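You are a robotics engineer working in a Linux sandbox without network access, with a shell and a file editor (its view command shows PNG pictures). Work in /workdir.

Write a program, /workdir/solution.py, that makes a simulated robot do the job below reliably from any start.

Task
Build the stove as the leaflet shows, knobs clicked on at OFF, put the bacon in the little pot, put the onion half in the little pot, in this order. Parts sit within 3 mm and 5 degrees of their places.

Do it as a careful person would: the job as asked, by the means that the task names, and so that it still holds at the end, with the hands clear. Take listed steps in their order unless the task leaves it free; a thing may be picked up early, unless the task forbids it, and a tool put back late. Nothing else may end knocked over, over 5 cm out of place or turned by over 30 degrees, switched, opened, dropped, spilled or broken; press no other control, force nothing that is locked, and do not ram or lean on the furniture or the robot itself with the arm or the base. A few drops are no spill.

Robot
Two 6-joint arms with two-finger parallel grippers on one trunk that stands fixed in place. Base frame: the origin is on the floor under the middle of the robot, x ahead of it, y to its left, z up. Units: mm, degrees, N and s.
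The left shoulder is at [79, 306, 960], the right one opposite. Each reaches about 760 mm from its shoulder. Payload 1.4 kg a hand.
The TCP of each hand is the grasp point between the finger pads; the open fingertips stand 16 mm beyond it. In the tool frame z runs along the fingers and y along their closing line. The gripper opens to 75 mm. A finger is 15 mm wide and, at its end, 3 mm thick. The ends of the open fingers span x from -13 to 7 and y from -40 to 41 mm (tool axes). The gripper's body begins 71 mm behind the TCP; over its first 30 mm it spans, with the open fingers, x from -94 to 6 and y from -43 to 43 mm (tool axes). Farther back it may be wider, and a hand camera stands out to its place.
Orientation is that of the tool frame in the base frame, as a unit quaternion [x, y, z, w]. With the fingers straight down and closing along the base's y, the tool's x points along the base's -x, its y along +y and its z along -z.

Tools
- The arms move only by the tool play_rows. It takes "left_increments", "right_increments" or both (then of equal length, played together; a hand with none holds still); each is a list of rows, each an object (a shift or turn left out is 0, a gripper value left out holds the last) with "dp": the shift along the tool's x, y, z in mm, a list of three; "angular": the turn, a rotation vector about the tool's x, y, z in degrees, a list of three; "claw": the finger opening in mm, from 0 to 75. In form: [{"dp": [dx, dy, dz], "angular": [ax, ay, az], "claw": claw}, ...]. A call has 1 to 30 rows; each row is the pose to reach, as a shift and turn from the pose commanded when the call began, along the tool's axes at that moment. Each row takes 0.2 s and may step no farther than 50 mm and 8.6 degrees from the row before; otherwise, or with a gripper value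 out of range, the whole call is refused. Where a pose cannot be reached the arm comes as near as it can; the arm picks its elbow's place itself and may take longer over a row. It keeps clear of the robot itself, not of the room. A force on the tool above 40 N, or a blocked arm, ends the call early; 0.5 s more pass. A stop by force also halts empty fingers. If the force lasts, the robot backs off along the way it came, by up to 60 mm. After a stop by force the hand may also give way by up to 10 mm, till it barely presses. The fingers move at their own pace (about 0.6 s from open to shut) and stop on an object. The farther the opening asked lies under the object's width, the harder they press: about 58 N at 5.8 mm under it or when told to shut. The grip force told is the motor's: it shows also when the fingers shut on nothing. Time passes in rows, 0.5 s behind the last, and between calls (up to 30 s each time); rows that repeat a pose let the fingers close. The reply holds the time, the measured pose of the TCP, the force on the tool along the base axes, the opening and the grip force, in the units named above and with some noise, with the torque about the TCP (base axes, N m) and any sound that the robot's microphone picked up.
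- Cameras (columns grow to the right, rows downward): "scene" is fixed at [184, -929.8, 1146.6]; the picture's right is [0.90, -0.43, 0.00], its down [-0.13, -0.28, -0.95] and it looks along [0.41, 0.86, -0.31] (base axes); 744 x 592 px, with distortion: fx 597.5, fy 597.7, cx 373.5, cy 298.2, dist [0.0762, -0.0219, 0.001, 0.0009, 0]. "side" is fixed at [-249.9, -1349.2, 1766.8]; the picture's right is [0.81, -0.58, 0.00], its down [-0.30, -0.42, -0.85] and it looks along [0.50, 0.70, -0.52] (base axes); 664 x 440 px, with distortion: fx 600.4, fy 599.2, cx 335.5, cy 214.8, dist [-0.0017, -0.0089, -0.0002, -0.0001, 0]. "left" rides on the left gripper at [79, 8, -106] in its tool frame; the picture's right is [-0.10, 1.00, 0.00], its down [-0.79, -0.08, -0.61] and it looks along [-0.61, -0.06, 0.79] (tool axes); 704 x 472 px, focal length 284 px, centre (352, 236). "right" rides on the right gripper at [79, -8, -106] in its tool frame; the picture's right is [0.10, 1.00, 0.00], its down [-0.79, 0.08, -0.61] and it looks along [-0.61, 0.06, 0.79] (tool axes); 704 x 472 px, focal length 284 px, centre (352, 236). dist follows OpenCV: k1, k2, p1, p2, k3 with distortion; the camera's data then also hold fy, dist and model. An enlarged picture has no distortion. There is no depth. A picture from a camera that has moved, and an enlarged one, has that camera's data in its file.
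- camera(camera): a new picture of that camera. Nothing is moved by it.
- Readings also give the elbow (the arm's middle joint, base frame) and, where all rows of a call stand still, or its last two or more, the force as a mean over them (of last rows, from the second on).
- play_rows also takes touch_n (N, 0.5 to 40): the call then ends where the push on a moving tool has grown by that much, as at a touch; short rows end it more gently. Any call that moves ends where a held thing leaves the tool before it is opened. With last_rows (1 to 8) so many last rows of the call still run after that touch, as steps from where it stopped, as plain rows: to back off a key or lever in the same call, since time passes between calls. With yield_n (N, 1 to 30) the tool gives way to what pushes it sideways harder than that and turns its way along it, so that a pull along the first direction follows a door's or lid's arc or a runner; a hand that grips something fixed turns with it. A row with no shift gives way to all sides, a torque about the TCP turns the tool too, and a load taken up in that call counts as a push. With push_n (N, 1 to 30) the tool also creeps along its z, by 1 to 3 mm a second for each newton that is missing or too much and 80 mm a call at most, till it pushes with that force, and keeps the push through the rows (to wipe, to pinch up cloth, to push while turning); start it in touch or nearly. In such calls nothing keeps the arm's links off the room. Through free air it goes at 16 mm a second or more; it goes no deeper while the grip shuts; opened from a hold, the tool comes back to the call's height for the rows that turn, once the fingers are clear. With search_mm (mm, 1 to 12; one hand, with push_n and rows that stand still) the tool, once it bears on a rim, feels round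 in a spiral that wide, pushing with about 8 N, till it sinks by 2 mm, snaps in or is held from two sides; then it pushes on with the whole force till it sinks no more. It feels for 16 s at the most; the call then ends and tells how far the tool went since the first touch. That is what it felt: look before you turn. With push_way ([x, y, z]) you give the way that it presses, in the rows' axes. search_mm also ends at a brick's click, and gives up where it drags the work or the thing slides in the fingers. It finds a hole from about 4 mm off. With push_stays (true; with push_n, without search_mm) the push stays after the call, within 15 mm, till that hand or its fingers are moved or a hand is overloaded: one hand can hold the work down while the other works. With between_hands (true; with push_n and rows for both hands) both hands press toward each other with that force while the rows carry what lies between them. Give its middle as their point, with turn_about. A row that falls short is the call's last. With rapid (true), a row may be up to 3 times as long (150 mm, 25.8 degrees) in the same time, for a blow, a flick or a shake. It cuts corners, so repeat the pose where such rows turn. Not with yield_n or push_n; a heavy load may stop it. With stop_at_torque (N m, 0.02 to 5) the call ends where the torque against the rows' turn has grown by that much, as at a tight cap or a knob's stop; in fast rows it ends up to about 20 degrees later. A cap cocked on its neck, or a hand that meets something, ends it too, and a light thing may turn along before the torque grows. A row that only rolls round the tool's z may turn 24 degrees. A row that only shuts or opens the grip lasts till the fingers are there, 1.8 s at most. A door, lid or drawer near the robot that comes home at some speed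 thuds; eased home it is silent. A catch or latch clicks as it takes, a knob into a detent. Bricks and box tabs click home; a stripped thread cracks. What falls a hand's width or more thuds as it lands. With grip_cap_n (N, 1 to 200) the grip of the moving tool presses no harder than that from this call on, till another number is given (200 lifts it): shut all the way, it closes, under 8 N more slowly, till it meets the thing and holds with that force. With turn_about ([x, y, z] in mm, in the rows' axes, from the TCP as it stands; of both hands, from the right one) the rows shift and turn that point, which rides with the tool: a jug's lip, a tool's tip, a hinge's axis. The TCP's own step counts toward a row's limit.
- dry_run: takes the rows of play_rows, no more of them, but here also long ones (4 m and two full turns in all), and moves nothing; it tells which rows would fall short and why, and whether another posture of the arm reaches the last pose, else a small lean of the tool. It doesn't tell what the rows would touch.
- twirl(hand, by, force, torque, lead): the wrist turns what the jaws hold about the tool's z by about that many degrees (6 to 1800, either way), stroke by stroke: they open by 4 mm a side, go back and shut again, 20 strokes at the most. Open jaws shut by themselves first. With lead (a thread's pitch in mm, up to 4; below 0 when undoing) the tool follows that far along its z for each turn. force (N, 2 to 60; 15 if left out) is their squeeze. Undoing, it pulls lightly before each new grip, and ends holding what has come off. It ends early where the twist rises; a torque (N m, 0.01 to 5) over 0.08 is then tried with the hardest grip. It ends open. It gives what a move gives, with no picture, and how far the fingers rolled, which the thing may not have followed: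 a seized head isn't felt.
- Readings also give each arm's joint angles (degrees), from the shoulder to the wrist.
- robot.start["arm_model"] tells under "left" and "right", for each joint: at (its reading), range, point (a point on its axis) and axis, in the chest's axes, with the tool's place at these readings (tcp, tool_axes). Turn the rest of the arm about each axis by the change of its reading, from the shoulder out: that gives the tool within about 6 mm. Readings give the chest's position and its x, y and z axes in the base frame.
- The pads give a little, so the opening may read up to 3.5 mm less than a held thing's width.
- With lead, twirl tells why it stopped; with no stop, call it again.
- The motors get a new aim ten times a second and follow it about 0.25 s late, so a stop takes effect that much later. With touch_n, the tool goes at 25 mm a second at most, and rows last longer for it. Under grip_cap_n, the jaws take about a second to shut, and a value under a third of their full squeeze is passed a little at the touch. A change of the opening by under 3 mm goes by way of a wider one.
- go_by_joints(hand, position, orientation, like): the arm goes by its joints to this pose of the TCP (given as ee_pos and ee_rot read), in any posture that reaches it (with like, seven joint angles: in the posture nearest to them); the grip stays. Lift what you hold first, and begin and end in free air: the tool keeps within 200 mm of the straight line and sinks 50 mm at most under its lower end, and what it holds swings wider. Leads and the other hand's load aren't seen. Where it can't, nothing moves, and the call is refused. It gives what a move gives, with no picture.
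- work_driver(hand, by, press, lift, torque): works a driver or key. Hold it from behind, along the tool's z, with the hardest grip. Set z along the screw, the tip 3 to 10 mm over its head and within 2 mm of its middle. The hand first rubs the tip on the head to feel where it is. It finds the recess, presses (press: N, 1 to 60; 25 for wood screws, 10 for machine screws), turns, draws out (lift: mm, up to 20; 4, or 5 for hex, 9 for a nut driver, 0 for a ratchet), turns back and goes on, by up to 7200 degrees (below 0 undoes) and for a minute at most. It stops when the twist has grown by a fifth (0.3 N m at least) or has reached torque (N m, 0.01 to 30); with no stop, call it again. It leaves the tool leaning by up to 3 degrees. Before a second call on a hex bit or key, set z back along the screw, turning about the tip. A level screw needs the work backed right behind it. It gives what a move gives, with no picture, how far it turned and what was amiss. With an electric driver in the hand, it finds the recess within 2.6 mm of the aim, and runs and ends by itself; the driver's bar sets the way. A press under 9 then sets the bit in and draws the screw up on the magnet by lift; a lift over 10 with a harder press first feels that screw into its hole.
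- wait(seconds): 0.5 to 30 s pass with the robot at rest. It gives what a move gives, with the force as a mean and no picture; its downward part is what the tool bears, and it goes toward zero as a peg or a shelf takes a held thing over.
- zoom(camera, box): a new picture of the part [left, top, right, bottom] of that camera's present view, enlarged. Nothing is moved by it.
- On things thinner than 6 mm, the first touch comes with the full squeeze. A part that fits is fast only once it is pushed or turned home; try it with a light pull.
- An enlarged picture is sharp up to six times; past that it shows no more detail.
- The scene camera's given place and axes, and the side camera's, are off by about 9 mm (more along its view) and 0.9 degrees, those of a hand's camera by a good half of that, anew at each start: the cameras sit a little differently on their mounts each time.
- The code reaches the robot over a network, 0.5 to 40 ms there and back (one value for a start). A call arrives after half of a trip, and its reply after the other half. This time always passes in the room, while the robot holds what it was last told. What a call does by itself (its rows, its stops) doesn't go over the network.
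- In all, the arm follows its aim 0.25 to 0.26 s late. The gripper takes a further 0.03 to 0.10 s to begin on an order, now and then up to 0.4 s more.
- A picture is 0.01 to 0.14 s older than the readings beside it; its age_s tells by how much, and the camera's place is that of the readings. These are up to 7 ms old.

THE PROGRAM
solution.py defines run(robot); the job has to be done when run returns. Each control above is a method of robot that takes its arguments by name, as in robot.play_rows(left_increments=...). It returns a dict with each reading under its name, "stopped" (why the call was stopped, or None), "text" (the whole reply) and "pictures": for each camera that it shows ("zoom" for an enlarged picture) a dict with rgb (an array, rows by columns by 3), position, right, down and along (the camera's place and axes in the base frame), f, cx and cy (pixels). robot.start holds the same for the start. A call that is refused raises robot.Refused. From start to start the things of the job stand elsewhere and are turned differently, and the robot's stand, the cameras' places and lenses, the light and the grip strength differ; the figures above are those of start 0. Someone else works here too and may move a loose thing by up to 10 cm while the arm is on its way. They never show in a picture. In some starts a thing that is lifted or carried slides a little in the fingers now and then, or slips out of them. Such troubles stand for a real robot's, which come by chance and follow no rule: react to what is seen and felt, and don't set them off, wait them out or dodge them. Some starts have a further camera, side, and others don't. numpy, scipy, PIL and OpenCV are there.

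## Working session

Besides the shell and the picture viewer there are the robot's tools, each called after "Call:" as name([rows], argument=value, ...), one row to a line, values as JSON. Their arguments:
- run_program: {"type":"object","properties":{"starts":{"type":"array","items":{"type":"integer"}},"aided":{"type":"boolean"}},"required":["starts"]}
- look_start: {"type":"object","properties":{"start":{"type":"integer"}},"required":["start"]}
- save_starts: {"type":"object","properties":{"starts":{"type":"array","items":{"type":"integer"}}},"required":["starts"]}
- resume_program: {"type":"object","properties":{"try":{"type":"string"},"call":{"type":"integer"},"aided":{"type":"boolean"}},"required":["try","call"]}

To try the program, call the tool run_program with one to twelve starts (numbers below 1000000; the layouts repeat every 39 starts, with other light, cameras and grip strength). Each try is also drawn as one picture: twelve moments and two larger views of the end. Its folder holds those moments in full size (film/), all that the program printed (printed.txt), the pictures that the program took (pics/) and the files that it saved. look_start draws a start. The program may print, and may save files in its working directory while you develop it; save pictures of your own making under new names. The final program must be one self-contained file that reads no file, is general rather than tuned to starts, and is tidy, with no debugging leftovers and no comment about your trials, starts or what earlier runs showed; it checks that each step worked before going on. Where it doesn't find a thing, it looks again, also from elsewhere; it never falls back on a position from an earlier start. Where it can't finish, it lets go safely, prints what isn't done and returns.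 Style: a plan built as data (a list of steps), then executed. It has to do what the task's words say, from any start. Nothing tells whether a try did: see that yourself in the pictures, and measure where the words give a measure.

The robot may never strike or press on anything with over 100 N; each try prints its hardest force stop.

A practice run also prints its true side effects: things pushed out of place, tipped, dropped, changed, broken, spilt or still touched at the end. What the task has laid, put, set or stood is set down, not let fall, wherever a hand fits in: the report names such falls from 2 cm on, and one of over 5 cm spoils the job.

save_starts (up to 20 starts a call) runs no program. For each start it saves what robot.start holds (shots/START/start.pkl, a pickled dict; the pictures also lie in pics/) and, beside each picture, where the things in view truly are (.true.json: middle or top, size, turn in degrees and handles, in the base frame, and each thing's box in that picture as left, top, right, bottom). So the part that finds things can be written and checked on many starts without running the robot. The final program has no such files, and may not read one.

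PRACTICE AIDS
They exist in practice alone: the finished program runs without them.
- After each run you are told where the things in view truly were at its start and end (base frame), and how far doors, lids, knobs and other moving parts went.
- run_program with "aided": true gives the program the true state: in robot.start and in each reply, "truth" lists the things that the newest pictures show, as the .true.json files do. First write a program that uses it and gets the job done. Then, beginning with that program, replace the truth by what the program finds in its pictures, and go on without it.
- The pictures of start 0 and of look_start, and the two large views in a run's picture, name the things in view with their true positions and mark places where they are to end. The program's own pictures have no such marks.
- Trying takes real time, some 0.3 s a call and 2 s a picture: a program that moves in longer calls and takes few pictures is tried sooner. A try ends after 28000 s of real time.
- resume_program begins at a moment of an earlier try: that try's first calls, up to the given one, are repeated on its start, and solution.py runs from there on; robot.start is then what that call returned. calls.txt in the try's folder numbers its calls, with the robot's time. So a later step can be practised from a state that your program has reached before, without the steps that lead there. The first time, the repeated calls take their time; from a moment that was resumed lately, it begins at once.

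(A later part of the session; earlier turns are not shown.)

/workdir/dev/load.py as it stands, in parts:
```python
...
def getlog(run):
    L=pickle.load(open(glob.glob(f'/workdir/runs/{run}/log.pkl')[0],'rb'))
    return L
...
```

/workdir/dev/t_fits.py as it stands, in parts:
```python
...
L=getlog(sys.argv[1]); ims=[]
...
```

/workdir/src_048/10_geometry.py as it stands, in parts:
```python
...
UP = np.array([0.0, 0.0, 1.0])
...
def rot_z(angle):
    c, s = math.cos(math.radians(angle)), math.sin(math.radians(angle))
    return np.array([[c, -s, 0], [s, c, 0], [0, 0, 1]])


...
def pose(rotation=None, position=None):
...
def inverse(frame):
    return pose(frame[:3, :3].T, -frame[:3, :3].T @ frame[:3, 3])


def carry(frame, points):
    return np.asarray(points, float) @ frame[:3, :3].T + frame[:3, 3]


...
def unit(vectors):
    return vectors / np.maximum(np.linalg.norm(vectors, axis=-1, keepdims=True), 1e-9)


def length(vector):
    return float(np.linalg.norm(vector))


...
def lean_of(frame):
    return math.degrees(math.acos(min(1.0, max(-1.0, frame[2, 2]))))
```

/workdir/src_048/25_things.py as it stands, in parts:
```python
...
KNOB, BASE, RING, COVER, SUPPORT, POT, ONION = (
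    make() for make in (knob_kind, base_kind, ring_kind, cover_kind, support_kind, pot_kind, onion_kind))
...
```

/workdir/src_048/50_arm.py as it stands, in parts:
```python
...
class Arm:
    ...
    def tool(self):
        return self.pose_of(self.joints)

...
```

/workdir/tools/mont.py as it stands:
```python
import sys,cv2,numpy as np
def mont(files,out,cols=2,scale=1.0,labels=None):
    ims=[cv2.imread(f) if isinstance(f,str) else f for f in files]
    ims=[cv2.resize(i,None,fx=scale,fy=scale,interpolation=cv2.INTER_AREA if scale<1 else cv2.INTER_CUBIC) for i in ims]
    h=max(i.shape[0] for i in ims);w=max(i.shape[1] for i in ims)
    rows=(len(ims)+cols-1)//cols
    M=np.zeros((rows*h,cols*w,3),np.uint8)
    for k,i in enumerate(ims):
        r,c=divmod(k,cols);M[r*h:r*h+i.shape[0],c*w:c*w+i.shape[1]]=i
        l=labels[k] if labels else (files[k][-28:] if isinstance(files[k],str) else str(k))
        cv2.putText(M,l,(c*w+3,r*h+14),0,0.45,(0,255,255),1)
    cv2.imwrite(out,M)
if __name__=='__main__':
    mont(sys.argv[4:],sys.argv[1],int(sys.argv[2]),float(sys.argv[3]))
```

```bash
cd /workdir; cp -r src src_050; awk '/STEP put a brass ring on the right/{f=1} /STEP put a pan support round the left/{f=0} f' runs/050_start468/dbg.txt | grep -E "STEP|leg|lowered|TROUBLE|check|TRUE" | cut -c1-150 | head -150
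```

```text
STEP put a brass ring on the right base 359.64
 leg brass ring right 46.09 tilt 50.00 final True [ 29.47  40.04 122.91 -32.14  89.1    0.08] [25.99 70.29 41.42 19.02 93.05  3.16]
 leg brass ring right 26.10 tilt 37.00 final False [ 29.29  40.2  110.5   -7.09  89.12  -0.36] [  8.19  44.4  101.13  -1.78  88.65  -1.38]
   lowered [ 1.95  0.94  3.94 -0.06 -0.59 -0.12] (-3.40 -0.40 4.00)
   lowered [ 2.8   1.12  4.07 -0.02 -0.81 -0.11] (-4.60 -1.40 2.90)
STEP put a brass ring on the right base 394.85
 leg brass ring right 18.86 tilt 53.00 final True [  8.3   42.72 117.63 -32.72  88.46  -0.81] [26.14 67.01 49.52 11.07 93.32  3.07]
 leg brass ring right 7.92 tilt 53.00 final True [  8.39  42.13 117.76 -32.27  88.53  -0.76] [26.15 67.17 49.67 10.76 93.32  3.08]
   lowered [ 0.85 -0.05  5.69 -0.17 -0.5  -0.25] (-7.00 -4.10 2.70)
   lowered [ 1.75  0.36  5.61 -0.01 -0.82 -0.25] (-1.70 -0.90 2.70)
   lowered [ 0.72  0.44  5.29  0.1  -0.23  0.05] (-6.80 -2.30 1.90)
   lowered [ 1.07  0.58  5.4   0.15 -0.35  0.05] (-4.70 -1.70 3.00)
   lowered [ 0.49  0.38  5.09  0.02 -0.16  0.03] (-5.30 -2.00 2.50)
   lowered [ 0.22  0.23  5.    0.   -0.14  0.03] (-3.00 -1.60 3.60)
   lowered [ 0.15 -0.08  5.74 -0.18  0.04 -0.07] (-8.00 -4.30 1.60)
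   lowered [ 0.77  0.22  5.62 -0.11 -0.11 -0.07] (-9.00 -5.50 2.50)
   lowered [ 1.6   0.54  5.51 -0.4  -0.11 -0.09] (-9.30 -4.30 1.70)
   lowered [ 1.06  0.21  5.55 -0.37 -0.2  -0.1 ] (1.60 0.90 3.60)
   lowered [-0.11 -0.29  4.83 -0.3  -0.38 -0.35] (-7.30 -3.50 2.20)
   lowered [ 0.33 -0.11  4.76 -0.32 -0.35 -0.35] (-11.90 -5.90 3.80)
   lowered [ 5.9   3.18 16.35  0.8  -2.09  0.02] (-8.80 -4.80 3.70)
   lowered [ 6.06  3.22 16.16  0.93 -2.37  0.02] (-3.30 -1.90 4.80)
   lowered [ 3.48  1.93 16.56  0.37 -1.57 -0.09] (-5.10 -2.20 3.40)
   lowered [ 6.3   3.25 16.33  0.6  -2.03 -0.09] (-7.50 -3.50 4.00)
TROUBLE the brass ring does not go down on its place
   lowered [ 5.16  0.68  9.81  0.25 -1.66  0.07] (-4.10 -0.20 4.50)
   lowered [ 6.13  0.82  9.75  0.3  -1.98  0.07] (-4.00 -1.30 7.40)
STEP put a brass ring on the right base 517.82
 leg brass ring right 17.58 tilt 53.00 final True [  8.36  41.17 118.15 -33.83  88.46  -0.87] [ 22.3   69.44  44.67  15.1   74.32 -11.74]
 leg brass ring right 17.97 tilt 53.00 final True [  8.64  44.89 111.32 -28.48  88.7   -0.7 ] [ 22.3   69.44  44.67  15.1   74.32 -11.74]
   lowered [ 0.37  0.27  2.95  0.06 -0.29  0.08] (-0.20 0.60 0.30)
   lowered [-0.2   0.03  0.5   0.01 -0.12  0.08] (-1.60 -1.40 1.90)
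   check #49 brass ring 0.73 181 [-0.08 -0.6   0.88  0.01  0.    0.  ] lean 0.01 z 813.18
      TRUE brass ring [-0.   -0.85] z 815.00 yaw 0.00 tilt 0
STEP put a black cover on the left ring 543.55
 leg black cover left 7.27 tilt 44.00 final True [45.18 68.06 55.17 13.27 93.79  3.75] [12.75 59.15 56.45 20.12 86.37 -3.96]
 leg black cover left 4.41 tilt 44.00 final True [45.44 67.54 56.1  12.17 94.11  3.8 ] [12.75 59.15 56.45 20.12 86.37 -3.96]
   lowered [ 1.16 -0.32  1.83 -0.03 -0.16 -0.21] (-4.70 1.50 0.40)
   lowered [ 0.77 -0.4   0.18 -0.   -0.07 -0.25] (-2.60 0.50 1.70)
   check #52 black cover 0.85 107 [ 1.13  0.08 -0.8  -0.42  0.2  -0.  ] lean 0.47 z 819.28
      TRUE black cover [-0.11 -1.12] z 823.00 yaw 0.00 tilt 0
STEP put a black cover on the right ring 573.80
 leg black cover right 49.89 tilt 28.00 final False [14.98 64.24 57.66 30.59 91.5   4.72] [ 8.65 49.06 86.97 16.71 89.16 -1.2 ]
 leg black cover right 24.88 tilt 53.00 final True [ 15.64  50.9   97.8  -20.85  94.27   3.56] [ 22.11  68.64  44.2   16.37  74.37 -11.78]
 leg black cover right 23.46 tilt 53.00 final True [ 15.63  51.02  97.56 -20.74  94.27   3.55] [ 22.11  68.64  44.2   16.37  74.37 -11.78]
   lowered [ 0.01  0.5   3.05 -0.38 -0.15  0.04] (-3.70 -1.10 2.20)
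   lowered [ 0.74  0.79  2.6  -0.24 -0.49  0.04] (-3.60 -1.50 2.50)
   check #56 black cover 0.81 102 [ 1.84 -3.54  3.55 -5.16 -2.58  0.  ] lean 5.77 z 823.46
      TRUE black cover [ 0.89 -3.88] z 827.00 yaw 0.00 tilt 8
   check #57 black cover 0.73 104 [ 2.33 -1.9   2.43 -5.19 -3.51  0.  ] lean 6.27 z 821.43
      TRUE black cover [ 0.89 -3.88] z 827.00 yaw 0.00 tilt 8
TROUBLE the black cover does not sit right
STEP put a black cover on the right ring 615.97
 leg black cover right 24.22 tilt 53.00 final True [ 22.21  67.25  47.1   14.94  74.39 -11.9 ] [ 22.32  68.91  44.55  15.81  74.46 -11.84]
 leg black cover right 21.68 tilt 53.00 final True [ 22.23  66.61  48.24  14.44  74.4  -11.89] [ 22.32  68.91  44.55  15.81  74.46 -11.84]
   lowered [-0.08  0.19  2.61  0.1  -0.05 -0.07] (-5.90 -2.40 1.60)
   lowered [ 1.35  0.77  2.42  0.29 -0.51 -0.07] (-3.80 -1.40 2.70)
   check #60 black cover 0.63 101 [-5.72  6.55  3.77  7.02  6.43 -0.01] lean 9.52 z 822.89
      TRUE black cover [-5.79  5.36] z 827.00 yaw 0.00 tilt 9
   check #61 black cover 0.82 112 [-5.62  5.01  5.21  6.    5.74 -0.  ] lean 8.30 z 823.99
      TRUE black cover [-5.79  5.36] z 827.00 yaw 0.00 tilt 9
TROUBLE the black cover does not sit right
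STEP put a black cover on the right ring 648.49
 leg black cover right 21.67 tilt 53.00 final True [ 20.07  67.05  52.81   3.49  62.92 -17.14] [ 22.36  69.    44.59  15.75  74.44 -11.87]
 leg black cover right 19.82 tilt 53.00 final True [ 19.92  66.75  55.29  -0.62  62.61 -16.78] [ 22.36  69.    44.59  15.75  74.44 -11.87]
   lowered [-0.14  0.03  3.27  0.02  0.03 -0.24] (-6.30 -2.50 1.60)
   lowered [ 1.06  0.52  3.17  0.1  -0.18 -0.23] (-7.40 -3.50 3.10)
   lowered [ 0.46 -0.08  3.3   0.05 -0.38 -0.02] (-5.20 -2.90 1.70)
   lowered [ 0.5  -0.1   3.18  0.04 -0.36 -0.02] (-5.70 -2.00 2.40)
   lowered [ 0.21  0.26  3.68  0.13 -0.24 -0.05] (-2.10 -0.20 2.20)
   lowered [ 0.39  0.31  3.24  0.13 -0.24 -0.05] (-4.70 -1.70 2.40)
   lowered [ 0.82 -0.01  3.43  0.18 -0.32  0.08] (-5.40 -2.10 1.40)
   lowered [ 1.24  0.14  3.41  0.22 -0.4   0.08] (-5.10 -1.70 2.40)
   lowered [ 1.21  0.36  3.71  0.52 -0.67  0.06] (-2.40 -1.00 1.50)
   lowered [ 2.56  0.88  3.74  0.67 -1.05  0.07] (-4.00 -2.10 1.60)
   lowered [-0.01  0.54  3.01 -0.   -0.69 -0.06] (-1.50 -0.30 1.20)
   lowered [ 0.43  0.7   2.57  0.01 -0.71 -0.06] (-6.90 -3.10 1.90)
   check #69 black cover 0.47 93 [-1.12 -2.85  0.7  -4.09  0.44 -0.  ] lean 4.11 z 819.52
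      TRUE black cover [ 3.82 -5.98] z 828.00 yaw 0.00 tilt 10
   check #70 black cover 0.66 103 [ 5.1  -3.96  3.23 -5.81 -6.3   0.05] lean 8.57 z 821.79
      TRUE black cover [ 3.82 -5.98] z 828.00 yaw 0.00 tilt 10
TROUBLE the black cover does not sit right
STEP put a black cover on the right ring 743.98
 leg black cover right 24.02 tilt 53.00 final True [ 22.08  66.39  49.12  13.9   74.39 -11.99] [ 22.35  69.24  44.39  15.77  74.43 -11.95]
 leg black cover right 21.48 tilt 53.00 final True [ 22.17  65.67  50.37  13.33  74.59 -11.82] [ 22.35  69.24  44.39  15.77  74.43 -11.95]
   lowered [0.15 0.51 2.21 0.29 0.04 0.02] (-4.10 -1.50 1.40)
   lowered [ 1.58  1.08  1.79  0.43 -0.31  0.02] (-5.90 -3.00 1.30)
   check #73 black cover 0.62 100 [-4.07  4.58  3.18  6.4   6.06  0.03] lean 8.82 z 821.80
      TRUE black cover [-3.86  3.29] z 827.00 yaw 0.00 tilt 7
   check #74 black cover 0.70 111 [-3.82  2.18  4.62  5.19  5.54 -0.  ] lean 7.59 z 823.08
      TRUE black cover [-3.86  3.29] z 827.00 yaw 0.00 tilt 7
TROUBLE the black cover does not sit right
STEP put a black cover on the right ring 775.69
 leg black cover right 21.75 tilt 53.00 final True [ 19.95  66.97  52.93   4.37  62.73 -17.25] [ 22.35  69.28  44.43  15.7   74.42 -11.96]
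 leg black cover right 19.68 tilt 53.00 final True [ 19.9   67.07  54.49   1.05  62.69 -17.1 ] [ 22.35  69.28  44.43  15.7   74.42 -11.96]
   lowered [ 0.73  0.09  2.71  0.03 -0.52  0.04] (-4.70 -2.60 1.70)
   lowered [ 1.93  0.57  2.24  0.09 -0.67  0.04] (-5.90 -3.00 3.30)
   check #77 black cover 0.75 104 [ 2.3  -2.26  3.85 -3.63 -4.43 -0.02] lean 5.73 z 822.32
      TRUE black cover [ 0.96 -1.88] z 827.00 yaw 0.00 tilt 8
   check #78 black cover 0.72 106 [ 2.81 -1.03  2.79 -3.82 -5.75  0.  ] lean 6.90 z 821.14
      TRUE black cover [ 0.96 -1.88] z 827.00 yaw 0.00 tilt 8
TROUBLE the black cover does not sit right
STEP put a black cover on the right ring 804.20
 leg black cover right 24.41 tilt 53.00 final True [ 22.2   67.84  46.59  14.99  74.46 -11.93] [ 22.36  69.32  44.46  15.65  74.42 -11.96]
 leg black cover right 21.92 tilt 53.00 final True [ 22.27  67.48  47.2   14.7   74.63 -11.79] [ 22.36  69.32  44.46  15.65  74.42 -11.96]
   lowered [ 0.33  0.37  2.59 -0.01 -0.05 -0.17] (-3.20 -0.90 1.60)
   lowered [ 0.51  0.48  2.33  0.03 -0.07 -0.19] (-5.10 -1.10 1.10)
   check #81 black cover 0.58 100 [-5.28  4.22  3.78  5.98  6.91 -0.12] lean 9.14 z 822.18
      TRUE black cover [-4.86  3.33] z 827.00 yaw 0.00 tilt 8
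   check #82 black cover 0.71 111 [-4.75  2.73  4.51  4.75  6.21  0.  ] lean 7.82 z 822.82
      TRUE black cover [-4.86  3.33] z 827.00 yaw 0.00 tilt 8
TROUBLE the black cover does not sit right
STEP put a black cover on the right ring 831.32
 leg black cover right 21.88 tilt 53.00 final True [ 19.84  67.59  52.09   4.56  62.14 -16.66] [ 22.36  69.37  44.46  15.61  74.41 -11.97]
 leg black cover right 19.61 tilt 53.00 final True [ 19.78  67.76  52.94   2.43  62.02 -16.45] [ 22.36  69.37  44.46  15.61  74.41 -11.97]
   lowered [ 0.67  0.31  2.78 -0.22  0.03 -0.31] (-3.00 -0.80 1.30)
   lowered [ 1.12  0.49  2.55 -0.17 -0.09 -0.31] (-4.40 -1.60 1.70)
   check #85 black cover 0.76 105 [ 2.72 -3.09  4.2  -4.33 -4.45 -0.  ] lean 6.21 z 822.52
      TRUE black cover [ 1.93 -2.91] z 827.00 yaw 0.00 tilt 8
   check #86 black cover 0.74 104 [ 3.06 -1.33  2.64 -4.44 -5.72  0.01] lean 7.24 z 820.86
      TRUE black cover [ 1.93 -2.91] z 827.00 yaw 0.00 tilt 8
TROUBLE the black cover does not sit right
STEP put a black cover on the right ring 860.46
 leg black cover right 24.36 tilt 53.00 final True [ 22.2   67.78  46.92  14.74  74.44 -11.94] [ 22.37  69.4   44.48  15.56  74.4  -11.97]
 leg black cover right 21.85 tilt 53.00 final True [ 22.28  67.23  47.88  14.29  74.64 -11.77] [ 22.37  69.4   44.48  15.56  74.4  -11.97]
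   lowered [ 0.01 -0.15  2.73  0.06  0.02 -0.06] (-5.40 -2.20 2.20)
   lowered [ 1.07  0.28  1.92  0.11 -0.1  -0.06] (-4.40 -2.00 2.30)
   check #89 black cover 0.63 100 [-3.71  5.3   3.94  7.81  4.7  -0.03] lean 9.11 z 822.20
      TRUE black cover [-3.83  4.29] z 827.00 yaw 0.00 tilt 8
   check #90 black cover 0.70 113 [-3.44  3.86  4.28  8.35  5.03  0.06] lean 9.74 z 822.49
      TRUE black cover [-3.83  4.29] z 827.00 yaw 0.00 tilt 8
TROUBLE the black cover does not sit right
STEP put a black cover on the right ring 891.46
 leg black cover right 21.59 tilt 53.00 final True [ 20.24  65.67  57.56  -1.22  63.82 -18.41] [ 22.37  69.42  44.5   15.53  74.39 -11.97]
 leg black cover right 19.32 tilt 53.00 final True [ 20.18  66.8   55.03   0.8   63.77 -18.49] [ 22.37  69.42  44.5   15.53  74.39 -11.97]
   lowered [ 0.64  0.41  3.23  0.09 -0.14 -0.42] (-5.80 -2.70 1.10)
   lowered [ 0.68  0.42  3.15  0.09 -0.16 -0.42] (-6.10 -2.50 3.10)
   lowered [ 1.21  1.13  3.36  0.04 -0.2   0.36] (-7.60 -2.80 1.80)
   lowered [ 2.39  1.6   3.72  0.31 -0.87  0.36] (-1.10 -0.10 2.60)
   lowered [ 0.78  0.28  3.89  0.34 -0.24  0.14] (-2.90 -0.90 2.20)
   lowered [ 1.36  0.52  3.4   0.4  -0.39  0.14] (-3.90 -2.10 2.40)
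   lowered [ 0.48 -0.04  3.48  0.42 -0.41  0.08] (-4.70 -3.00 2.90)
   lowered [ 0.51 -0.04  3.38  0.43 -0.43  0.08] (-4.70 -2.00 3.10)
   lowered [ 0.94  0.15  3.8   0.27 -0.    0.25] (-0.70 -0.30 1.50)
   lowered [ 1.95  0.92  3.42  0.45 -0.26  0.35] (-5.20 -1.50 2.50)
   lowered [ 1.92  0.05  3.46  0.09 -0.13  0.09] (-7.90 -3.90 2.70)
   lowered [ 1.72 -0.04  3.41  0.12 -0.21  0.09] (-1.30 -0.70 1.60)
   lowered [ 0.75  0.59  3.57  0.23 -0.2   0.27] (-3.30 -1.80 1.30)
   lowered [ 0.87  0.65  3.47  0.24 -0.23  0.27] (-4.60 -1.20 2.40)
   lowered [ 1.42  0.57  3.3   0.22 -0.27 -0.08] (-6.00 -2.30 2.90)
```

```bash
cd /workdir; for r in 050_start482 050_start497 050_start468 050_start469; do echo == $r;  awk '/STEP put the bacon/{f=1} f' runs/$r/dbg.txt | grep -v "line up" | grep -E "STEP|leg|lowered|in hand|TROUBLE|check|TRUE|miss" | cut -c1-130; done
```

```text
== 050_start482
STEP put the bacon in the little pot 447.36
 leg bacon left 7.45 tilt 41.00 final True [58.92 63.43 61.2  15.64 81.08 -9.84] [ 26.86  49.02  64.16  30.79  68.75 -25.9 ]
 leg bacon left 4.92 tilt 41.00 final True [59.28 61.96 63.91 13.63 81.75 -9.05] [ 26.86  49.02  64.16  30.79  68.75 -25.9 ]
   take miss [-1.33  0.48 -1.76  0.2   0.09  0.24]
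   take miss [-0.69  0.39 -1.47  0.19 -0.08  0.35]
   take miss [-0.18  0.74 -1.57  0.28 -0.21  0.49]
   in hand #51 bacon 0.74 145 [-16.92  -0.    16.8    0.16  12.19  -0.66] lean 12.59 z 921.29
   lowered [ 2.64 -1.53  4.03 -0.06 -0.56  0.  ] (0.40 0.00 1.50)
   lowered [ 2.28 -1.35  0.63 -0.05 -0.47  0.04] (-0.30 0.50 0.80)
   check #52 bacon 0.67 0 [-8.99 21.36 -6.15  0.69  0.37  0.15] lean 0.78 z 848.67
STEP put the onion half in the little pot 510.97
 leg onion half right 16.40 tilt 47.00 final True [  9.76  25.33 146.08 -35.71 104.26  13.81] [ 30.05  56.97  52.95  31.44  61.93 
 leg onion half right 12.62 tilt 47.00 final True [  9.8   24.54 146.83 -35.74 104.33  13.79] [ 30.05  56.97  52.95  31.44  61.93 
   take miss [-1.21  0.97 -0.44 -0.01  0.24 -0.04]
   in hand #54 onion half 0.66 40 [ 0.5  -0.08  0.18 -0.09  2.02  0.59] lean 1.19 z 929.09
   lowered [ 8.15  6.58 10.49  1.82 -1.57  0.43] (1.70 1.30 3.90)
   lowered [ 3.13  3.59 12.14  1.53 -1.12  0.39] (5.80 3.00 0.40)
   lowered [ 4.72  4.56 10.    1.8  -1.55  0.41] (0.30 1.00 4.80)
   in hand #55 onion half 0.85 40 [-2.12 -0.31  2.77  1.23  1.14 -2.87] lean 3.53 z 923.10
   lowered [ 7.64  5.   13.6   1.15 -2.32  0.3 ] (0.00 1.20 3.20)
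   lowered [ 8.27  7.5  11.78  1.89 -2.68  0.7 ] (1.80 1.30 4.00)
   lowered [ 8.57  7.99 11.7   2.02 -2.78  0.76] (2.40 2.20 4.50)
   in hand #56 onion half 0.78 72 [ 1.84 -0.12 -2.83  0.23 22.08 -0.31] lean 22.54 z 925.74
   lowered [ 7.15  4.94 13.78  1.47 -2.39 -0.19] (0.50 -0.20 3.50)
   lowered [ 7.39  6.15 13.05  1.85 -2.59  0.01] (0.50 0.40 4.80)
   lowered [ 8.97  7.13 11.96  2.13 -3.04  0.03] (-1.90 -1.10 4.60)
   in hand #57 onion half 0.79 72 [-0.03  0.02  0.03 -0.03  0.02  0.  ] lean 22.28 z 929.89
   lowered [ 8.32  5.79 12.03  1.38 -1.87 -0.  ] (1.30 0.60 3.30)
   lowered [ 7.73  5.33 13.09  1.6  -2.31 -0.04] (6.20 3.00 1.30)
   lowered [ 7.12  5.15 10.87  1.57 -2.17 -0.01] (-3.70 -1.50 3.50)
   in hand #58 onion half 0.78 72 [-0.   -0.04  0.03  0.06 -0.02 -0.14] lean 23.16 z 926.42
   lowered [10.82  7.42 11.4   1.62 -2.27  0.14] (1.90 0.90 3.30)
   lowered [ 6.03  4.3  12.93  1.25 -1.85  0.02] (6.60 3.70 1.40)
   lowered [ 5.78  4.66 10.37  1.27 -1.8   0.08] (0.10 0.60 4.70)
   in hand #59 onion half 0.80 70 [-0.06  0.05  0.03 -0.07  0.13  0.03] lean 23.70 z 925.73
   lowered [ 6.25  3.26 11.14  0.93 -1.99  0.01] (-0.10 0.30 3.20)
   lowered [ 7.23  5.2  10.03  1.49 -2.38  0.27] (-1.50 -1.00 2.90)
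   lowered [ 9.59  6.63  8.62  1.94 -3.13  0.3 ] (0.30 -0.30 2.80)
   in hand #60 onion half 0.79 73 [ 0.89 -0.04 -1.34  0.55  7.48 -0.28] lean 29.95 z 929.30
   lowered [ 7.09  4.66  8.67  1.   -1.47  0.27] (1.60 0.60 3.80)
   lowered [ 4.09  2.46  6.94  0.84 -1.4   0.18] (2.90 1.60 -0.20)
   lowered [ 4.11  2.47  4.35  0.82 -1.36  0.17] (-3.70 -1.00 3.30)
   check #61 onion half 0.41 0 [  6.33   5.06 -10.83 -29.78  -2.76 -78.84] lean 27.54 z 848.86
STEP see that the little pot still sits right 657.99
   check #62 little pot 0.63 277 [ 1.06 -0.38  0.32 -0.26 -0.36 -0.52] lean 0.44 z 847.03
      TRUE little pot [1. 0.] z 870.00 yaw 0.00 tilt 0
== 050_start497
STEP put the bacon in the little pot 618.06
 leg bacon right 22.69 tilt 33.00 final True [-21.62  37.8  108.15   8.35  72.72   1.99] [ 23.3   53.78  55.97  23.32  86.06 -18.4
 leg bacon right 20.48 tilt 33.00 final True [-21.32  36.52 110.84   5.18  72.52   1.49] [ 23.3   53.78  55.97  23.32  86.06 -18.4
   take miss [ 4.44  1.38  0.05  0.33 -0.99 -0.46]
   take miss [ 2.83  0.71 -0.34  0.2  -0.4  -1.01]
   take miss [ 1.37 -0.11 -1.06 -0.05  0.08 -1.38]
   in hand #62 bacon 0.72 117 [-1.3  -0.12 -0.02  1.06  0.58  1.35] lean 18.68 z 931.86
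   lowered [ 2.15  0.6   6.75  0.39 -0.74  0.27] (0.30 0.00 1.50)
   lowered [ 3.13  2.04  3.56  0.47 -0.92  0.36] (0.30 -0.40 2.30)
   lowered [ 2.63  1.72 -1.94  0.46 -0.92  0.35] (4.60 2.00 0.70)
   check #63 bacon 0.50 0 [-13.33 -12.45 -29.13 -11.96  19.3  -77.32] lean 22.47 z 844.66
STEP put the onion half in the little pot 677.28
 leg onion half right 21.56 tilt 37.00 final True [ -8.54  43.42 102.53  -1.74  90.97   0.95] [26.22 61.59 48.64 17.24 98.88 -0.3 
 leg onion half right 18.31 tilt 37.00 final True [ -8.27  42.6  103.61  -2.01  91.06   1.23] [26.22 61.59 48.64 17.24 98.88 -0.3 
   take miss [ 4.94  0.43  2.92 -0.05 -0.87 -0.05]
   take miss [ 4.76 -0.43  3.   -0.3  -0.78 -0.33]
   take miss [ 2.21 -0.02  1.74 -0.17 -0.1  -0.38]
   in hand #65 onion half 0.66 71 [ 2.26  0.03  2.03 -0.26  0.79  0.49] lean 17.96 z 927.34
   lowered [ 2.68  1.36 10.37 -0.09 -0.71  0.28] (0.90 0.20 2.30)
   lowered [ 4.68  2.35 10.1   0.22 -1.35  0.29] (2.80 1.20 1.20)
   lowered [ 5.36  2.91  8.58  0.29 -1.63  0.24] (-0.90 -0.50 2.10)
   in hand #66 onion half 0.67 70 [-0.21  0.04  0.47 -0.16  1.34  0.05] lean 20.56 z 945.95
   lowered [ 2.06  1.08  9.51  0.39 -0.6  -0.02] (0.20 -0.40 2.30)
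   lowered [ 4.49  2.25  6.38  0.79 -1.4  -0.01] (0.60 0.50 2.60)
   lowered [ 4.16  2.08  4.89  0.76 -1.35 -0.01] (-0.80 0.00 1.70)
   check #67 onion half 0.37 0 [ 13.3   16.24 -20.04   5.05  36.51 -29.37] lean 18.70 z 849.09
STEP see that the little pot still sits right 745.77
   check #68 little pot 0.64 287 [  -0.65    1.89   -0.58   -0.31   -0.83 -179.83] lean 0.56 z 843.74
      TRUE little pot [0. 1.] z 870.00 yaw 0.00 tilt 0
== 050_start468
STEP put the bacon in the little pot 1253.29
 leg bacon right 31.52 tilt 22.00 final True [ -4.13  25.52 152.79 -47.43  83.4  -15.36] [ 28.31  54.53  60.05  11.25 102.38 -12.0
 leg bacon right 26.78 tilt 37.00 final True [ -9.65  25.53 150.83 -45.06  71.57 -15.74] [25.39 55.81 56.16 15.67 92.47 -9.12]
   take miss [-0.46 -0.42  0.48 -0.23 -0.05 -0.11]
   in hand #126 bacon 0.67 121 [ 0.82 -0.65 -0.03  1.85  0.81  0.91] lean 17.85 z 922.09
   lowered [ 1.55 -0.08  4.87 -0.09 -0.11  0.04] (0.30 0.30 1.70)
   lowered [ 0.31 -0.73 -0.97 -0.09 -0.11  0.04] (6.90 3.60 -0.50)
   check #127 bacon 0.75 0 [ -1.6    3.43 -33.49 -18.65  46.27  -3.46] lean 34.00 z 838.65
STEP put the onion half in the little pot 1306.42
 leg onion half right 45.07 tilt 50.00 final True [ -6.17  40.87 119.63 -29.75  93.22   1.86] [26.17 62.89 53.77 -1.86 91.08 -9.12
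 leg onion half right 40.97 tilt 47.00 final True [ -6.6   40.82 116.06 -23.06  92.58   1.98] [26.29 65.27 47.07  5.43 91.65 -9.  
   take miss [ 0.62  0.52  0.72  0.08 -0.12 -0.06]
   in hand #129 onion half 0.70 38 [ 0.22  0.21  0.32 -0.81  0.46  1.43] lean 16.76 z 924.16
   lowered [-0.52 -0.9   0.99  0.07 -0.16  0.33] (0.60 0.20 1.70)
   check #130 onion half 0.69 0 [ -3.74  -1.65 -31.67   6.51  17.17 -39.64] lean 0.24 z 846.90
STEP see that the little pot still sits right 1339.40
   check #131 little pot 0.63 294 [ -2.01   0.7   -0.61   0.32   0.44 179.46] lean 0.35 z 842.13
      TRUE little pot [-2.   -0.78] z 870.00 yaw -1.00 tilt 0
== 050_start469
STEP put the bacon in the little pot 482.23
 leg bacon right 16.54 tilt 8.00 final False [  4.14  27.91 121.97  23.55  92.72  24.25] [44.02 43.65 96.34 32.93 90.17  4.05]
 leg bacon left 15.78 tilt 53.00 final True [ 69.75  74.57  43.12  22.67 126.58  35.88] [ 23.78  42.26  83.     5.81  69.33 -16.35
 leg bacon left 20.47 tilt 53.00 final True [ 69.65  75.93  40.91  23.7  126.79  36.18] [ 23.78  42.26  83.     5.81  69.33 -16.35
   take miss [-1.5   0.72 -3.14  0.13  0.    0.01]
   take miss [ 0.24 -3.2   5.96 -1.21 -0.58  0.18]
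   take miss [-0.9   1.85 -2.12 -0.09 -0.34  0.34]
TROUBLE the fingers did not get round the bacon
STEP put the bacon in the little pot 555.95
 leg bacon right 16.74 tilt 8.00 final False [  4.35  28.91 120.98  23.74  93.32  24.17] [44.02 43.65 96.34 32.93 90.17  4.05]
 leg bacon right 14.20 tilt 8.00 final False [  4.44  28.18 121.44  24.05  93.4   24.77] [44.02 43.65 96.34 32.93 90.17  4.05]
   take miss [-0.54  0.05  0.37  0.11  0.01  0.01]
   in hand #56 bacon 0.73 122 [-0.07 -0.67  1.57  1.59  0.31  0.91] lean 1.30 z 758.21
   lowered [ 0.01 -0.32 -1.16  0.07  0.15  0.31] (-1.60 -1.40 0.80)
STEP put the bacon in the little pot 602.77
 leg bacon left 7.06 tilt 41.00 final True [ 49.9   32.22 128.02 -20.3   89.74   0.58] [ 25.35  50.73  63.61  28.41  74.05 -18.97]
 leg bacon left 4.93 tilt 41.00 final True [ 50.53  32.92 126.91 -19.87  90.92   1.96] [ 25.35  50.73  63.61  28.41  74.05 -18.97]
   take miss [ 0.73 -0.89  0.26 -0.21 -0.11  0.33]
   in hand #58 bacon 0.66 98 [ 0.65  0.58  0.68 -0.87  0.6  -0.96] lean 0.55 z 917.81
   lowered [ 0.87  0.42  1.75  0.19 -0.08  0.19] (1.60 0.20 0.90)
   check #59 bacon 0.68 0 [  -0.78    1.98   -5.43   -1.      0.4  -178.95] lean 0.69 z 843.77
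STEP put the onion half in the little pot 656.88
 leg onion half right 13.42 tilt 47.00 final True [ -0.92  29.7  128.9   -8.32 107.75  49.54] [33.26 60.95 49.03 24.15 84.95 -4.47
 leg onion half right 10.94 tilt 47.00 final True [ -0.83  29.62 128.21  -6.79 107.67  49.7 ] [33.26 60.95 49.03 24.15 84.95 -4.47
   take miss [-2.56  0.69 -1.79  0.02  0.25  0.05]
   take miss [-1.72  0.22 -1.51 -0.16  0.03 -0.03]
   take miss [-1.03  0.21 -0.98 -0.16 -0.12 -0.03]
   in hand #61 onion half 0.78 41 [ 0.52  0.03  0.46 -0.35  0.78  0.89] lean 1.07 z 907.57
   lowered [-1.08 -0.87  1.14 -0.72  0.58 -0.04] (0.60 -0.20 1.80)
   check #62 onion half 0.66 0 [ -3.77  -3.29  -8.69   0.22  -0.1  -89.98] lean 0.22 z 845.56
STEP see that the little pot still sits right 687.55
   check #63 little pot 0.68 303 [ -1.07  -1.     0.34  -0.36   0.54 179.21] lean 0.41 z 841.38
      TRUE little pot [-1. -2.] z 870.00 yaw -1.00 tilt 0
```

```bash
cd /workdir; export OMP_NUM_THREADS=1 OPENBLAS_NUM_THREADS=1; cat dev/t_fits.py | head -30; cat > dev/t_hand.py <<'E'
"""in-hand estimate against truth, in the stove's frame, along/across the hand"""
exec(open('/workdir/dev/load.py').read())
TN={0:'stove knob',1:'alloy ring base',2:'brass flame ring',3:'black flame cover',4:'pan support',5:'little pot'}
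KK=[KNOB,BASE,RING,COVER,SUPPORT,POT]
run=sys.argv[1]; lo,hi=int(sys.argv[2]),int(sys.argv[3]); L=getlog(run)
print(L['fits'][0].keys(),L['looks'][0].keys())
for f in L['fits']:
    if not lo<=f['i']<=hi or f['kind'] not in TN: continue
    l=L['looks'][f['i']]; T=l['truth']; st=[t for t in T if t['name']=='table stove']
    if not st: continue
    S=pose(rot_z(st[0]['yaw']),(*st[0]['centre'][:2],792)); k=KK[f['kind']]
    c=carry(f['frame'],UP*k.height/2); c0=carry(f['expected'],UP*k.height/2)
    P=[t for t in T if t['name']==TN[f['kind']]]
    if not P: continue
    p=min(P,key=lambda t:length(np.array(t['centre'])-c))
    E=l.get('stove'); tool=f['view']@inverse(l['mount'])
    ah=unit((tool[:3,2]-tool[:3,0])*[1,1,0]); ax=np.array([ah,np.cross(UP,ah),UP])
    est=carry(S@inverse(E),c) if E is not None else c
    print(f['i'],f['what'],k.name,'%.2f'%f['score'],'est-true',ax@(est-p['centre']),'fit-prior',ax@(c-c0),'up est',(ax@f['frame'][:3,2])[:2]*57.3,'true tilt',p['tilt'],'tool tilt %.0f'%(180-lean_of(tool)))
E
python dev/t_hand.py 050_start468 35 105
```

```text
"""usage: t_fits.py run idx... : overlay of logged fits by view index"""
exec(open('/workdir/dev/load.py').read())
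L=getlog(sys.argv[1]); ims=[]
SH=[k.shape for k in ALLK]+[STOVE,BOARD]
for a in sys.argv[2:]:
    whole=a.endswith('w'); i=int(a.rstrip('w'))
    v=logview(L,i); fs=[f for f in L['fits'] if f['i']==i]
    if not fs: ims.append(v.rgb[...,::-1].copy()); continue
    f=fs[-1]; v.frame=f['view']; k=ALLK[f['kind']]; K=1 if whole else 3
    im=draw(v,[(k.shape,f['frame'])],[(SH[j],fr) for j,fr in f['others']],k=K,r=.7 if whole else 1.2)
    im=im if whole else crop(v,im,f['frame']@shift(z=k.height/2),k.radius+25,k=K,out=420)
    cv2.putText(im,'%d %s %.2f'%(i,f['what'],f['score']),(4,16),0,.55,(0,0,255),2); ims.append(im)
h=max(i.shape[0] for i in ims); w=max(i.shape[1] for i in ims); cols=max(1,min(len(ims),1420//w))
out=np.zeros((h*-(-len(ims)//cols),w*cols,3),np.uint8)
for n,i in enumerate(ims): out[n//cols*h:n//cols*h+i.shape[0],n%cols*w:n%cols*w+i.shape[1]]=i
cv2.imwrite('/workdir/view/f.png',out)
dict_keys(['what', 'i', 'kind', 'frame', 'expected', 'view', 'score', 'others']) dict_keys(['h', 'pic', 'angles', 'frame', 'width', 'mount', 'tool', 'truth'])
35 check brass ring 0.68 est-true [20.7  -4.58  1.7 ] fit-prior [ 1.89 -0.45 -0.56] up est [0.43 0.05] true tilt 0 tool tilt 43
36 inspect brass ring 0.74 est-true [ 10.08 -12.84   2.99] fit-prior [-4.11 -1.84  3.05] up est [0.1  0.03] true tilt 0 tool tilt 50
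37 in hand brass ring 0.69 est-true [11.43 -7.86  2.9 ] fit-prior [-0.03  0.05 -0.35] up est [-0.46  0.04] true tilt 0 tool tilt 37
38 inspect brass ring 0.76 est-true [14.68 -9.24  3.39] fit-prior [-0.35  0.68  4.93] up est [0.08 0.13] true tilt 0 tool tilt 53
39 in hand brass ring 0.77 est-true [  7.15 -14.02   2.63] fit-prior [-5.62 -1.04 -0.68] up est [ 0.28 -0.1 ] true tilt 0 tool tilt 53
40 in hand brass ring 0.73 est-true [  7.75 -13.34   3.82] fit-prior [-0.04 -0.09  0.11] up est [-0.69  0.75] true tilt 1 tool tilt 54
41 in hand brass ring 0.79 est-true [  7.67 -12.76   4.38] fit-prior [-0.02  0.17  0.25] up est [-0.8   0.34] true tilt 0 tool tilt 54
42 in hand brass ring 0.78 est-true [  7.81 -12.92   4.04] fit-prior [-0.06  0.05  0.03] up est [-0.08  0.31] true tilt 1 tool tilt 53
43 in hand brass ring 0.74 est-true [  8.13 -13.     4.58] fit-prior [-0.01  0.1   0.05] up est [0.08 0.41] true tilt 1 tool tilt 53
44 in hand brass ring 0.71 est-true [  7.99 -12.9    4.41] fit-prior [0.01 0.11 0.  ] up est [-0.26  0.68] true tilt 1 tool tilt 53
45 in hand brass ring 0.75 est-true [ -6.22 -12.21  15.14] fit-prior [-14.45   0.22  11.16] up est [-0.41  0.44] true tilt 1 tool tilt 54
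46 in hand brass ring 0.85 est-true [ -2.83 -13.08  14.96] fit-prior [ 4.29 -0.12  0.3 ] up est [-3.69  0.14] true tilt 2 tool tilt 57
47 inspect brass ring 0.76 est-true [16.47 -8.31  3.73] fit-prior [ 16.36   1.56 -10.31] up est [-0.06  0.1 ] true tilt 0 tool tilt 55
48 in hand brass ring 0.60 est-true [  8.61 -15.38   2.83] fit-prior [ 0.4  -0.03 -1.38] up est [-0.59  0.25] true tilt 0 tool tilt 53
49 check brass ring 0.73 est-true [  9.99 -14.53   4.18] fit-prior [-0.41  0.45  0.88] up est [-0.01  0.01] true tilt 0 tool tilt 54
50 inspect black cover 0.77 est-true [14.78  6.3   2.69] fit-prior [ 0.88 -1.96  2.25] up est [-0.21  0.12] true tilt 0 tool tilt 43
51 in hand black cover 0.85 est-true [19.74 -0.94  1.98] fit-prior [ 0.51 -0.03  0.55] up est [-1.14  0.  ] true tilt 0 tool tilt 44
52 check black cover 0.85 est-true [21.24 -1.07  3.28] fit-prior [ 0.52 -1.03 -0.8 ] up est [ 0.47 -0.04] true tilt 0 tool tilt 43
53 inspect black cover 0.85 est-true [ 15.48 -10.06   3.65] fit-prior [ 0.18 -2.89  6.48] up est [-0.13 -0.15] true tilt 0 tool tilt 28
54 inspect black cover 0.66 est-true [ 16.07 -10.04   3.56] fit-prior [ 0.59  0.02 -0.09] up est [-1.04  0.  ] true tilt 0 tool tilt 53
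55 in hand black cover 0.70 est-true [ 14.58 -17.54   2.09] fit-prior [ 6.36 -0.36 -1.57] up est [1.99 0.43] true tilt 0 tool tilt 53
56 check black cover 0.81 est-true [  9.22 -16.78   3.43] fit-prior [-3.2   0.73  3.51] up est [ 5.59 -1.38] true tilt 8 tool tilt 55
57 check black cover 0.73 est-true [19.41 -6.51  1.39] fit-prior [-1.34 -1.86  2.39] up est [5.3  3.32] true tilt 8 tool tilt 33
58 inspect black cover 0.72 est-true [  9.02 -15.72   2.75] fit-prior [-0.72  0.6   0.57] up est [ 5.69 -1.24] true tilt 8 tool tilt 53
59 in hand black cover 0.71 est-true [  1.07 -15.49   2.46] fit-prior [-6.73 -0.33 -0.43] up est [ 8.03 -1.39] true tilt 8 tool tilt 53
60 check black cover 0.63 est-true [  9.47 -15.51   2.79] fit-prior [7.54 0.02 3.67] up est [-9.47 -0.28] true tilt 9 tool tilt 59
61 check black cover 0.82 est-true [15.76 -5.64  3.92] fit-prior [4.43 4.79 5.14] up est [-6.15 -5.53] true tilt 9 tool tilt 34
62 inspect black cover 0.67 est-true [  6.85 -16.31   2.96] fit-prior [ 1.29 -1.6  -1.71] up est [-9.92  1.47] true tilt 9 tool tilt 61
63 in hand black cover 0.70 est-true [ 15.95 -14.88   0.3 ] fit-prior [ 6.25  0.05 -1.46] up est [3.41 0.05] true tilt 2 tool tilt 52
64 in hand black cover 0.71 est-true [ 16.12 -15.65   1.66] fit-prior [ 0.13 -0.03 -0.14] up est [ 0.43 -0.12] true tilt 2 tool tilt 56
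65 in hand black cover 0.71 est-true [ 16.91 -15.57   1.55] fit-prior [ 0.13 -0.55 -0.01] up est [0.03 0.15] true tilt 2 tool tilt 56
66 in hand black cover 0.73 est-true [ 16.94 -16.51   2.12] fit-prior [ 0.05 -0.91  0.04] up est [-0.05 -0.08] true tilt 2 tool tilt 56
67 in hand black cover 0.74 est-true [ 16.83 -17.51   1.36] fit-prior [ 0.02 -0.23  0.13] up est [-0.59  0.2 ] true tilt 2 tool tilt 57
68 in hand black cover 0.69 est-true [ 16.19 -17.63   2.45] fit-prior [-0.02 -0.02  0.  ] up est [-1.11  0.12] true tilt 3 tool tilt 57
69 check black cover 0.47 est-true [ 15.97 -13.73  -1.5 ] fit-prior [-1.    2.38  0.68] up est [ 2.7 -3.1] true tilt 10 tool tilt 55
70 check black cover 0.66 est-true [20.08 -4.98  0.71] fit-prior [-3.38 -4.24  3.15] up est [5.98 6.1 ] true tilt 10 tool tilt 34
71 inspect black cover 0.71 est-true [ 10.44 -14.72   2.27] fit-prior [-0.47  1.05  0.74] up est [7.75 0.03] true tilt 10 tool tilt 53
72 in hand black cover 0.74 est-true [  4.71 -15.18   1.68] fit-prior [-3.73 -0.28 -0.62] up est [10.29 -0.12] true tilt 10 tool tilt 53
73 check black cover 0.62 est-true [ 10.86 -15.06   1.72] fit-prior [5.06 0.08 3.09] up est [-8.77 -0.48] true tilt 7 tool tilt 60
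74 check black cover 0.70 est-true [15.67 -4.99  3.02] fit-prior [1.65 3.1  4.56] up est [-5.34 -5.37] true tilt 7 tool tilt 33
75 inspect black cover 0.61 est-true [  8.33 -16.06   1.49] fit-prior [ 2.29 -1.87 -2.28] up est [-8.96  1.14] true tilt 7 tool tilt 60
76 in hand black cover 0.69 est-true [ 16.89 -14.83  -0.24] fit-prior [ 5.81 -0.35 -0.61] up est [ 3.5  -0.03] true tilt 2 tool tilt 52
77 check black cover 0.75 est-true [ 10.35 -14.98   2.28] fit-prior [-2.52 -0.15  3.82] up est [5.63 0.99] true tilt 8 tool tilt 56
78 check black cover 0.72 est-true [18.7  -5.46  1.09] fit-prior [-0.63 -2.09  2.74] up est [3.99 5.61] true tilt 8 tool tilt 33
79 inspect black cover 0.71 est-true [  9.92 -14.58   2.29] fit-prior [0.15 0.8  0.39] up est [5.61 1.4 ] true tilt 8 tool tilt 53
80 in hand black cover 0.68 est-true [  3.4  -15.52   1.55] fit-prior [-6.39 -0.8  -0.73] up est [8.69 1.14] true tilt 8 tool tilt 52
81 check black cover 0.58 est-true [ 10.88 -14.62   2.09] fit-prior [5.54 1.1  3.7 ] up est [-9.   -1.35] true tilt 8 tool tilt 59
82 check black cover 0.71 est-true [16.33 -4.82  2.75] fit-prior [2.24 3.94 4.45] up est [-4.89 -6.07] true tilt 8 tool tilt 33
83 inspect black cover 0.65 est-true [  8.22 -15.91   1.86] fit-prior [ 1.71 -1.29 -1.64] up est [-8.74 -0.01] true tilt 8 tool tilt 61
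84 in hand black cover 0.72 est-true [ 17.2  -14.08  -0.13] fit-prior [ 6.4  -0.15 -0.68] up est [ 3.25 -0.22] true tilt 1 tool tilt 52
85 check black cover 0.76 est-true [ 11.37 -14.41   2.47] fit-prior [-3.36 -0.03  4.16] up est [6.16 0.65] true tilt 8 tool tilt 55
86 check black cover 0.74 est-true [19.61 -4.57  0.81] fit-prior [-0.87 -2.34  2.58] up est [4.61 5.56] true tilt 8 tool tilt 33
87 inspect black cover 0.72 est-true [ 10.79 -14.25   2.19] fit-prior [-0.19  0.94  0.58] up est [6.24 0.75] true tilt 8 tool tilt 53
88 in hand black cover 0.71 est-true [  4.22 -15.04   1.99] fit-prior [-5.5  -0.17 -0.2 ] up est [8.91 0.93] true tilt 9 tool tilt 53
89 check black cover 0.63 est-true [ 11.04 -14.46   2.11] fit-prior [ 5.35 -0.32  3.85] up est [-8.98  1.3 ] true tilt 8 tool tilt 59
90 check black cover 0.70 est-true [16.08 -4.93  2.39] fit-prior [2.92 2.75 4.18] up est [-8.44 -4.78] true tilt 8 tool tilt 33
91 inspect black cover 0.66 est-true [  7.69 -16.35   2.24] fit-prior [ 1.6  -1.78 -0.9 ] up est [-8.61  2.99] true tilt 8 tool tilt 62
92 in hand black cover 0.74 est-true [ 17.47 -13.96  -0.17] fit-prior [ 6.36 -0.01 -2.38] up est [ 3.5  -0.19] true tilt 2 tool tilt 53
93 in hand black cover 0.67 est-true [ 18.28 -14.62   0.64] fit-prior [ 0.01 -0.08 -0.15] up est [ 0.09 -0.11] true tilt 2 tool tilt 56
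94 in hand black cover 0.71 est-true [ 17.8  -14.71   1.03] fit-prior [0.07 0.22 0.06] up est [-0.96  0.37] true tilt 3 tool tilt 57
95 in hand black cover 0.71 est-true [ 18.49 -14.66   1.47] fit-prior [ 0.03 -0.05  0.03] up est [-0.74  0.01] true tilt 2 tool tilt 57
96 in hand black cover 0.66 est-true [ 18.38 -15.14   1.78] fit-prior [ 0.02 -0.11  0.12] up est [-0.67  0.12] true tilt 2 tool tilt 57
97 in hand black cover 0.62 est-true [ 18.37 -15.49   1.55] fit-prior [-0.   -0.21 -0.02] up est [-0.53 -0.25] true tilt 2 tool tilt 57
98 in hand black cover 0.70 est-true [ 18.54 -15.07   1.42] fit-prior [ 0.01 -0.03 -0.04] up est [ 0.02 -0.  ] true tilt 2 tool tilt 57
99 in hand black cover 0.66 est-true [ 17.72 -14.84   1.2 ] fit-prior [-0.01  0.48  0.04] up est [-0.14 -0.16] true tilt 2 tool tilt 57
100 check black cover 0.78 est-true [ 11.32 -14.82   2.47] fit-prior [2.52 0.66 0.18] up est [-1.31 -0.14] true tilt 0 tool tilt 57
101 check black cover 0.86 est-true [17.68 -5.11  2.35] fit-prior [1.2  1.65 0.11] up est [ 0.23 -0.41] true tilt 0 tool tilt 33
102 inspect pan support 0.72 est-true [19.78 -1.36  2.69] fit-prior [-0.72  0.31  5.06] up est [-0.18 -0.16] true tilt 0 tool tilt 37
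103 in hand pan support 0.60 est-true [14.99 13.34  2.44] fit-prior [0.12 0.21 0.06] up est [-1.21 -1.26] true tilt 2 tool tilt 39
104 check pan support 0.64 est-true [16.77 10.88  2.33] fit-prior [-0.29  0.48 -0.03] up est [0.27 0.12] true tilt 0 tool tilt 38
105 inspect pan support 0.71 est-true [19.2   8.1   2.91] fit-prior [0.59 1.7  4.03] up est [-0.12 -0.38] true tilt 0 tool tilt 47
```

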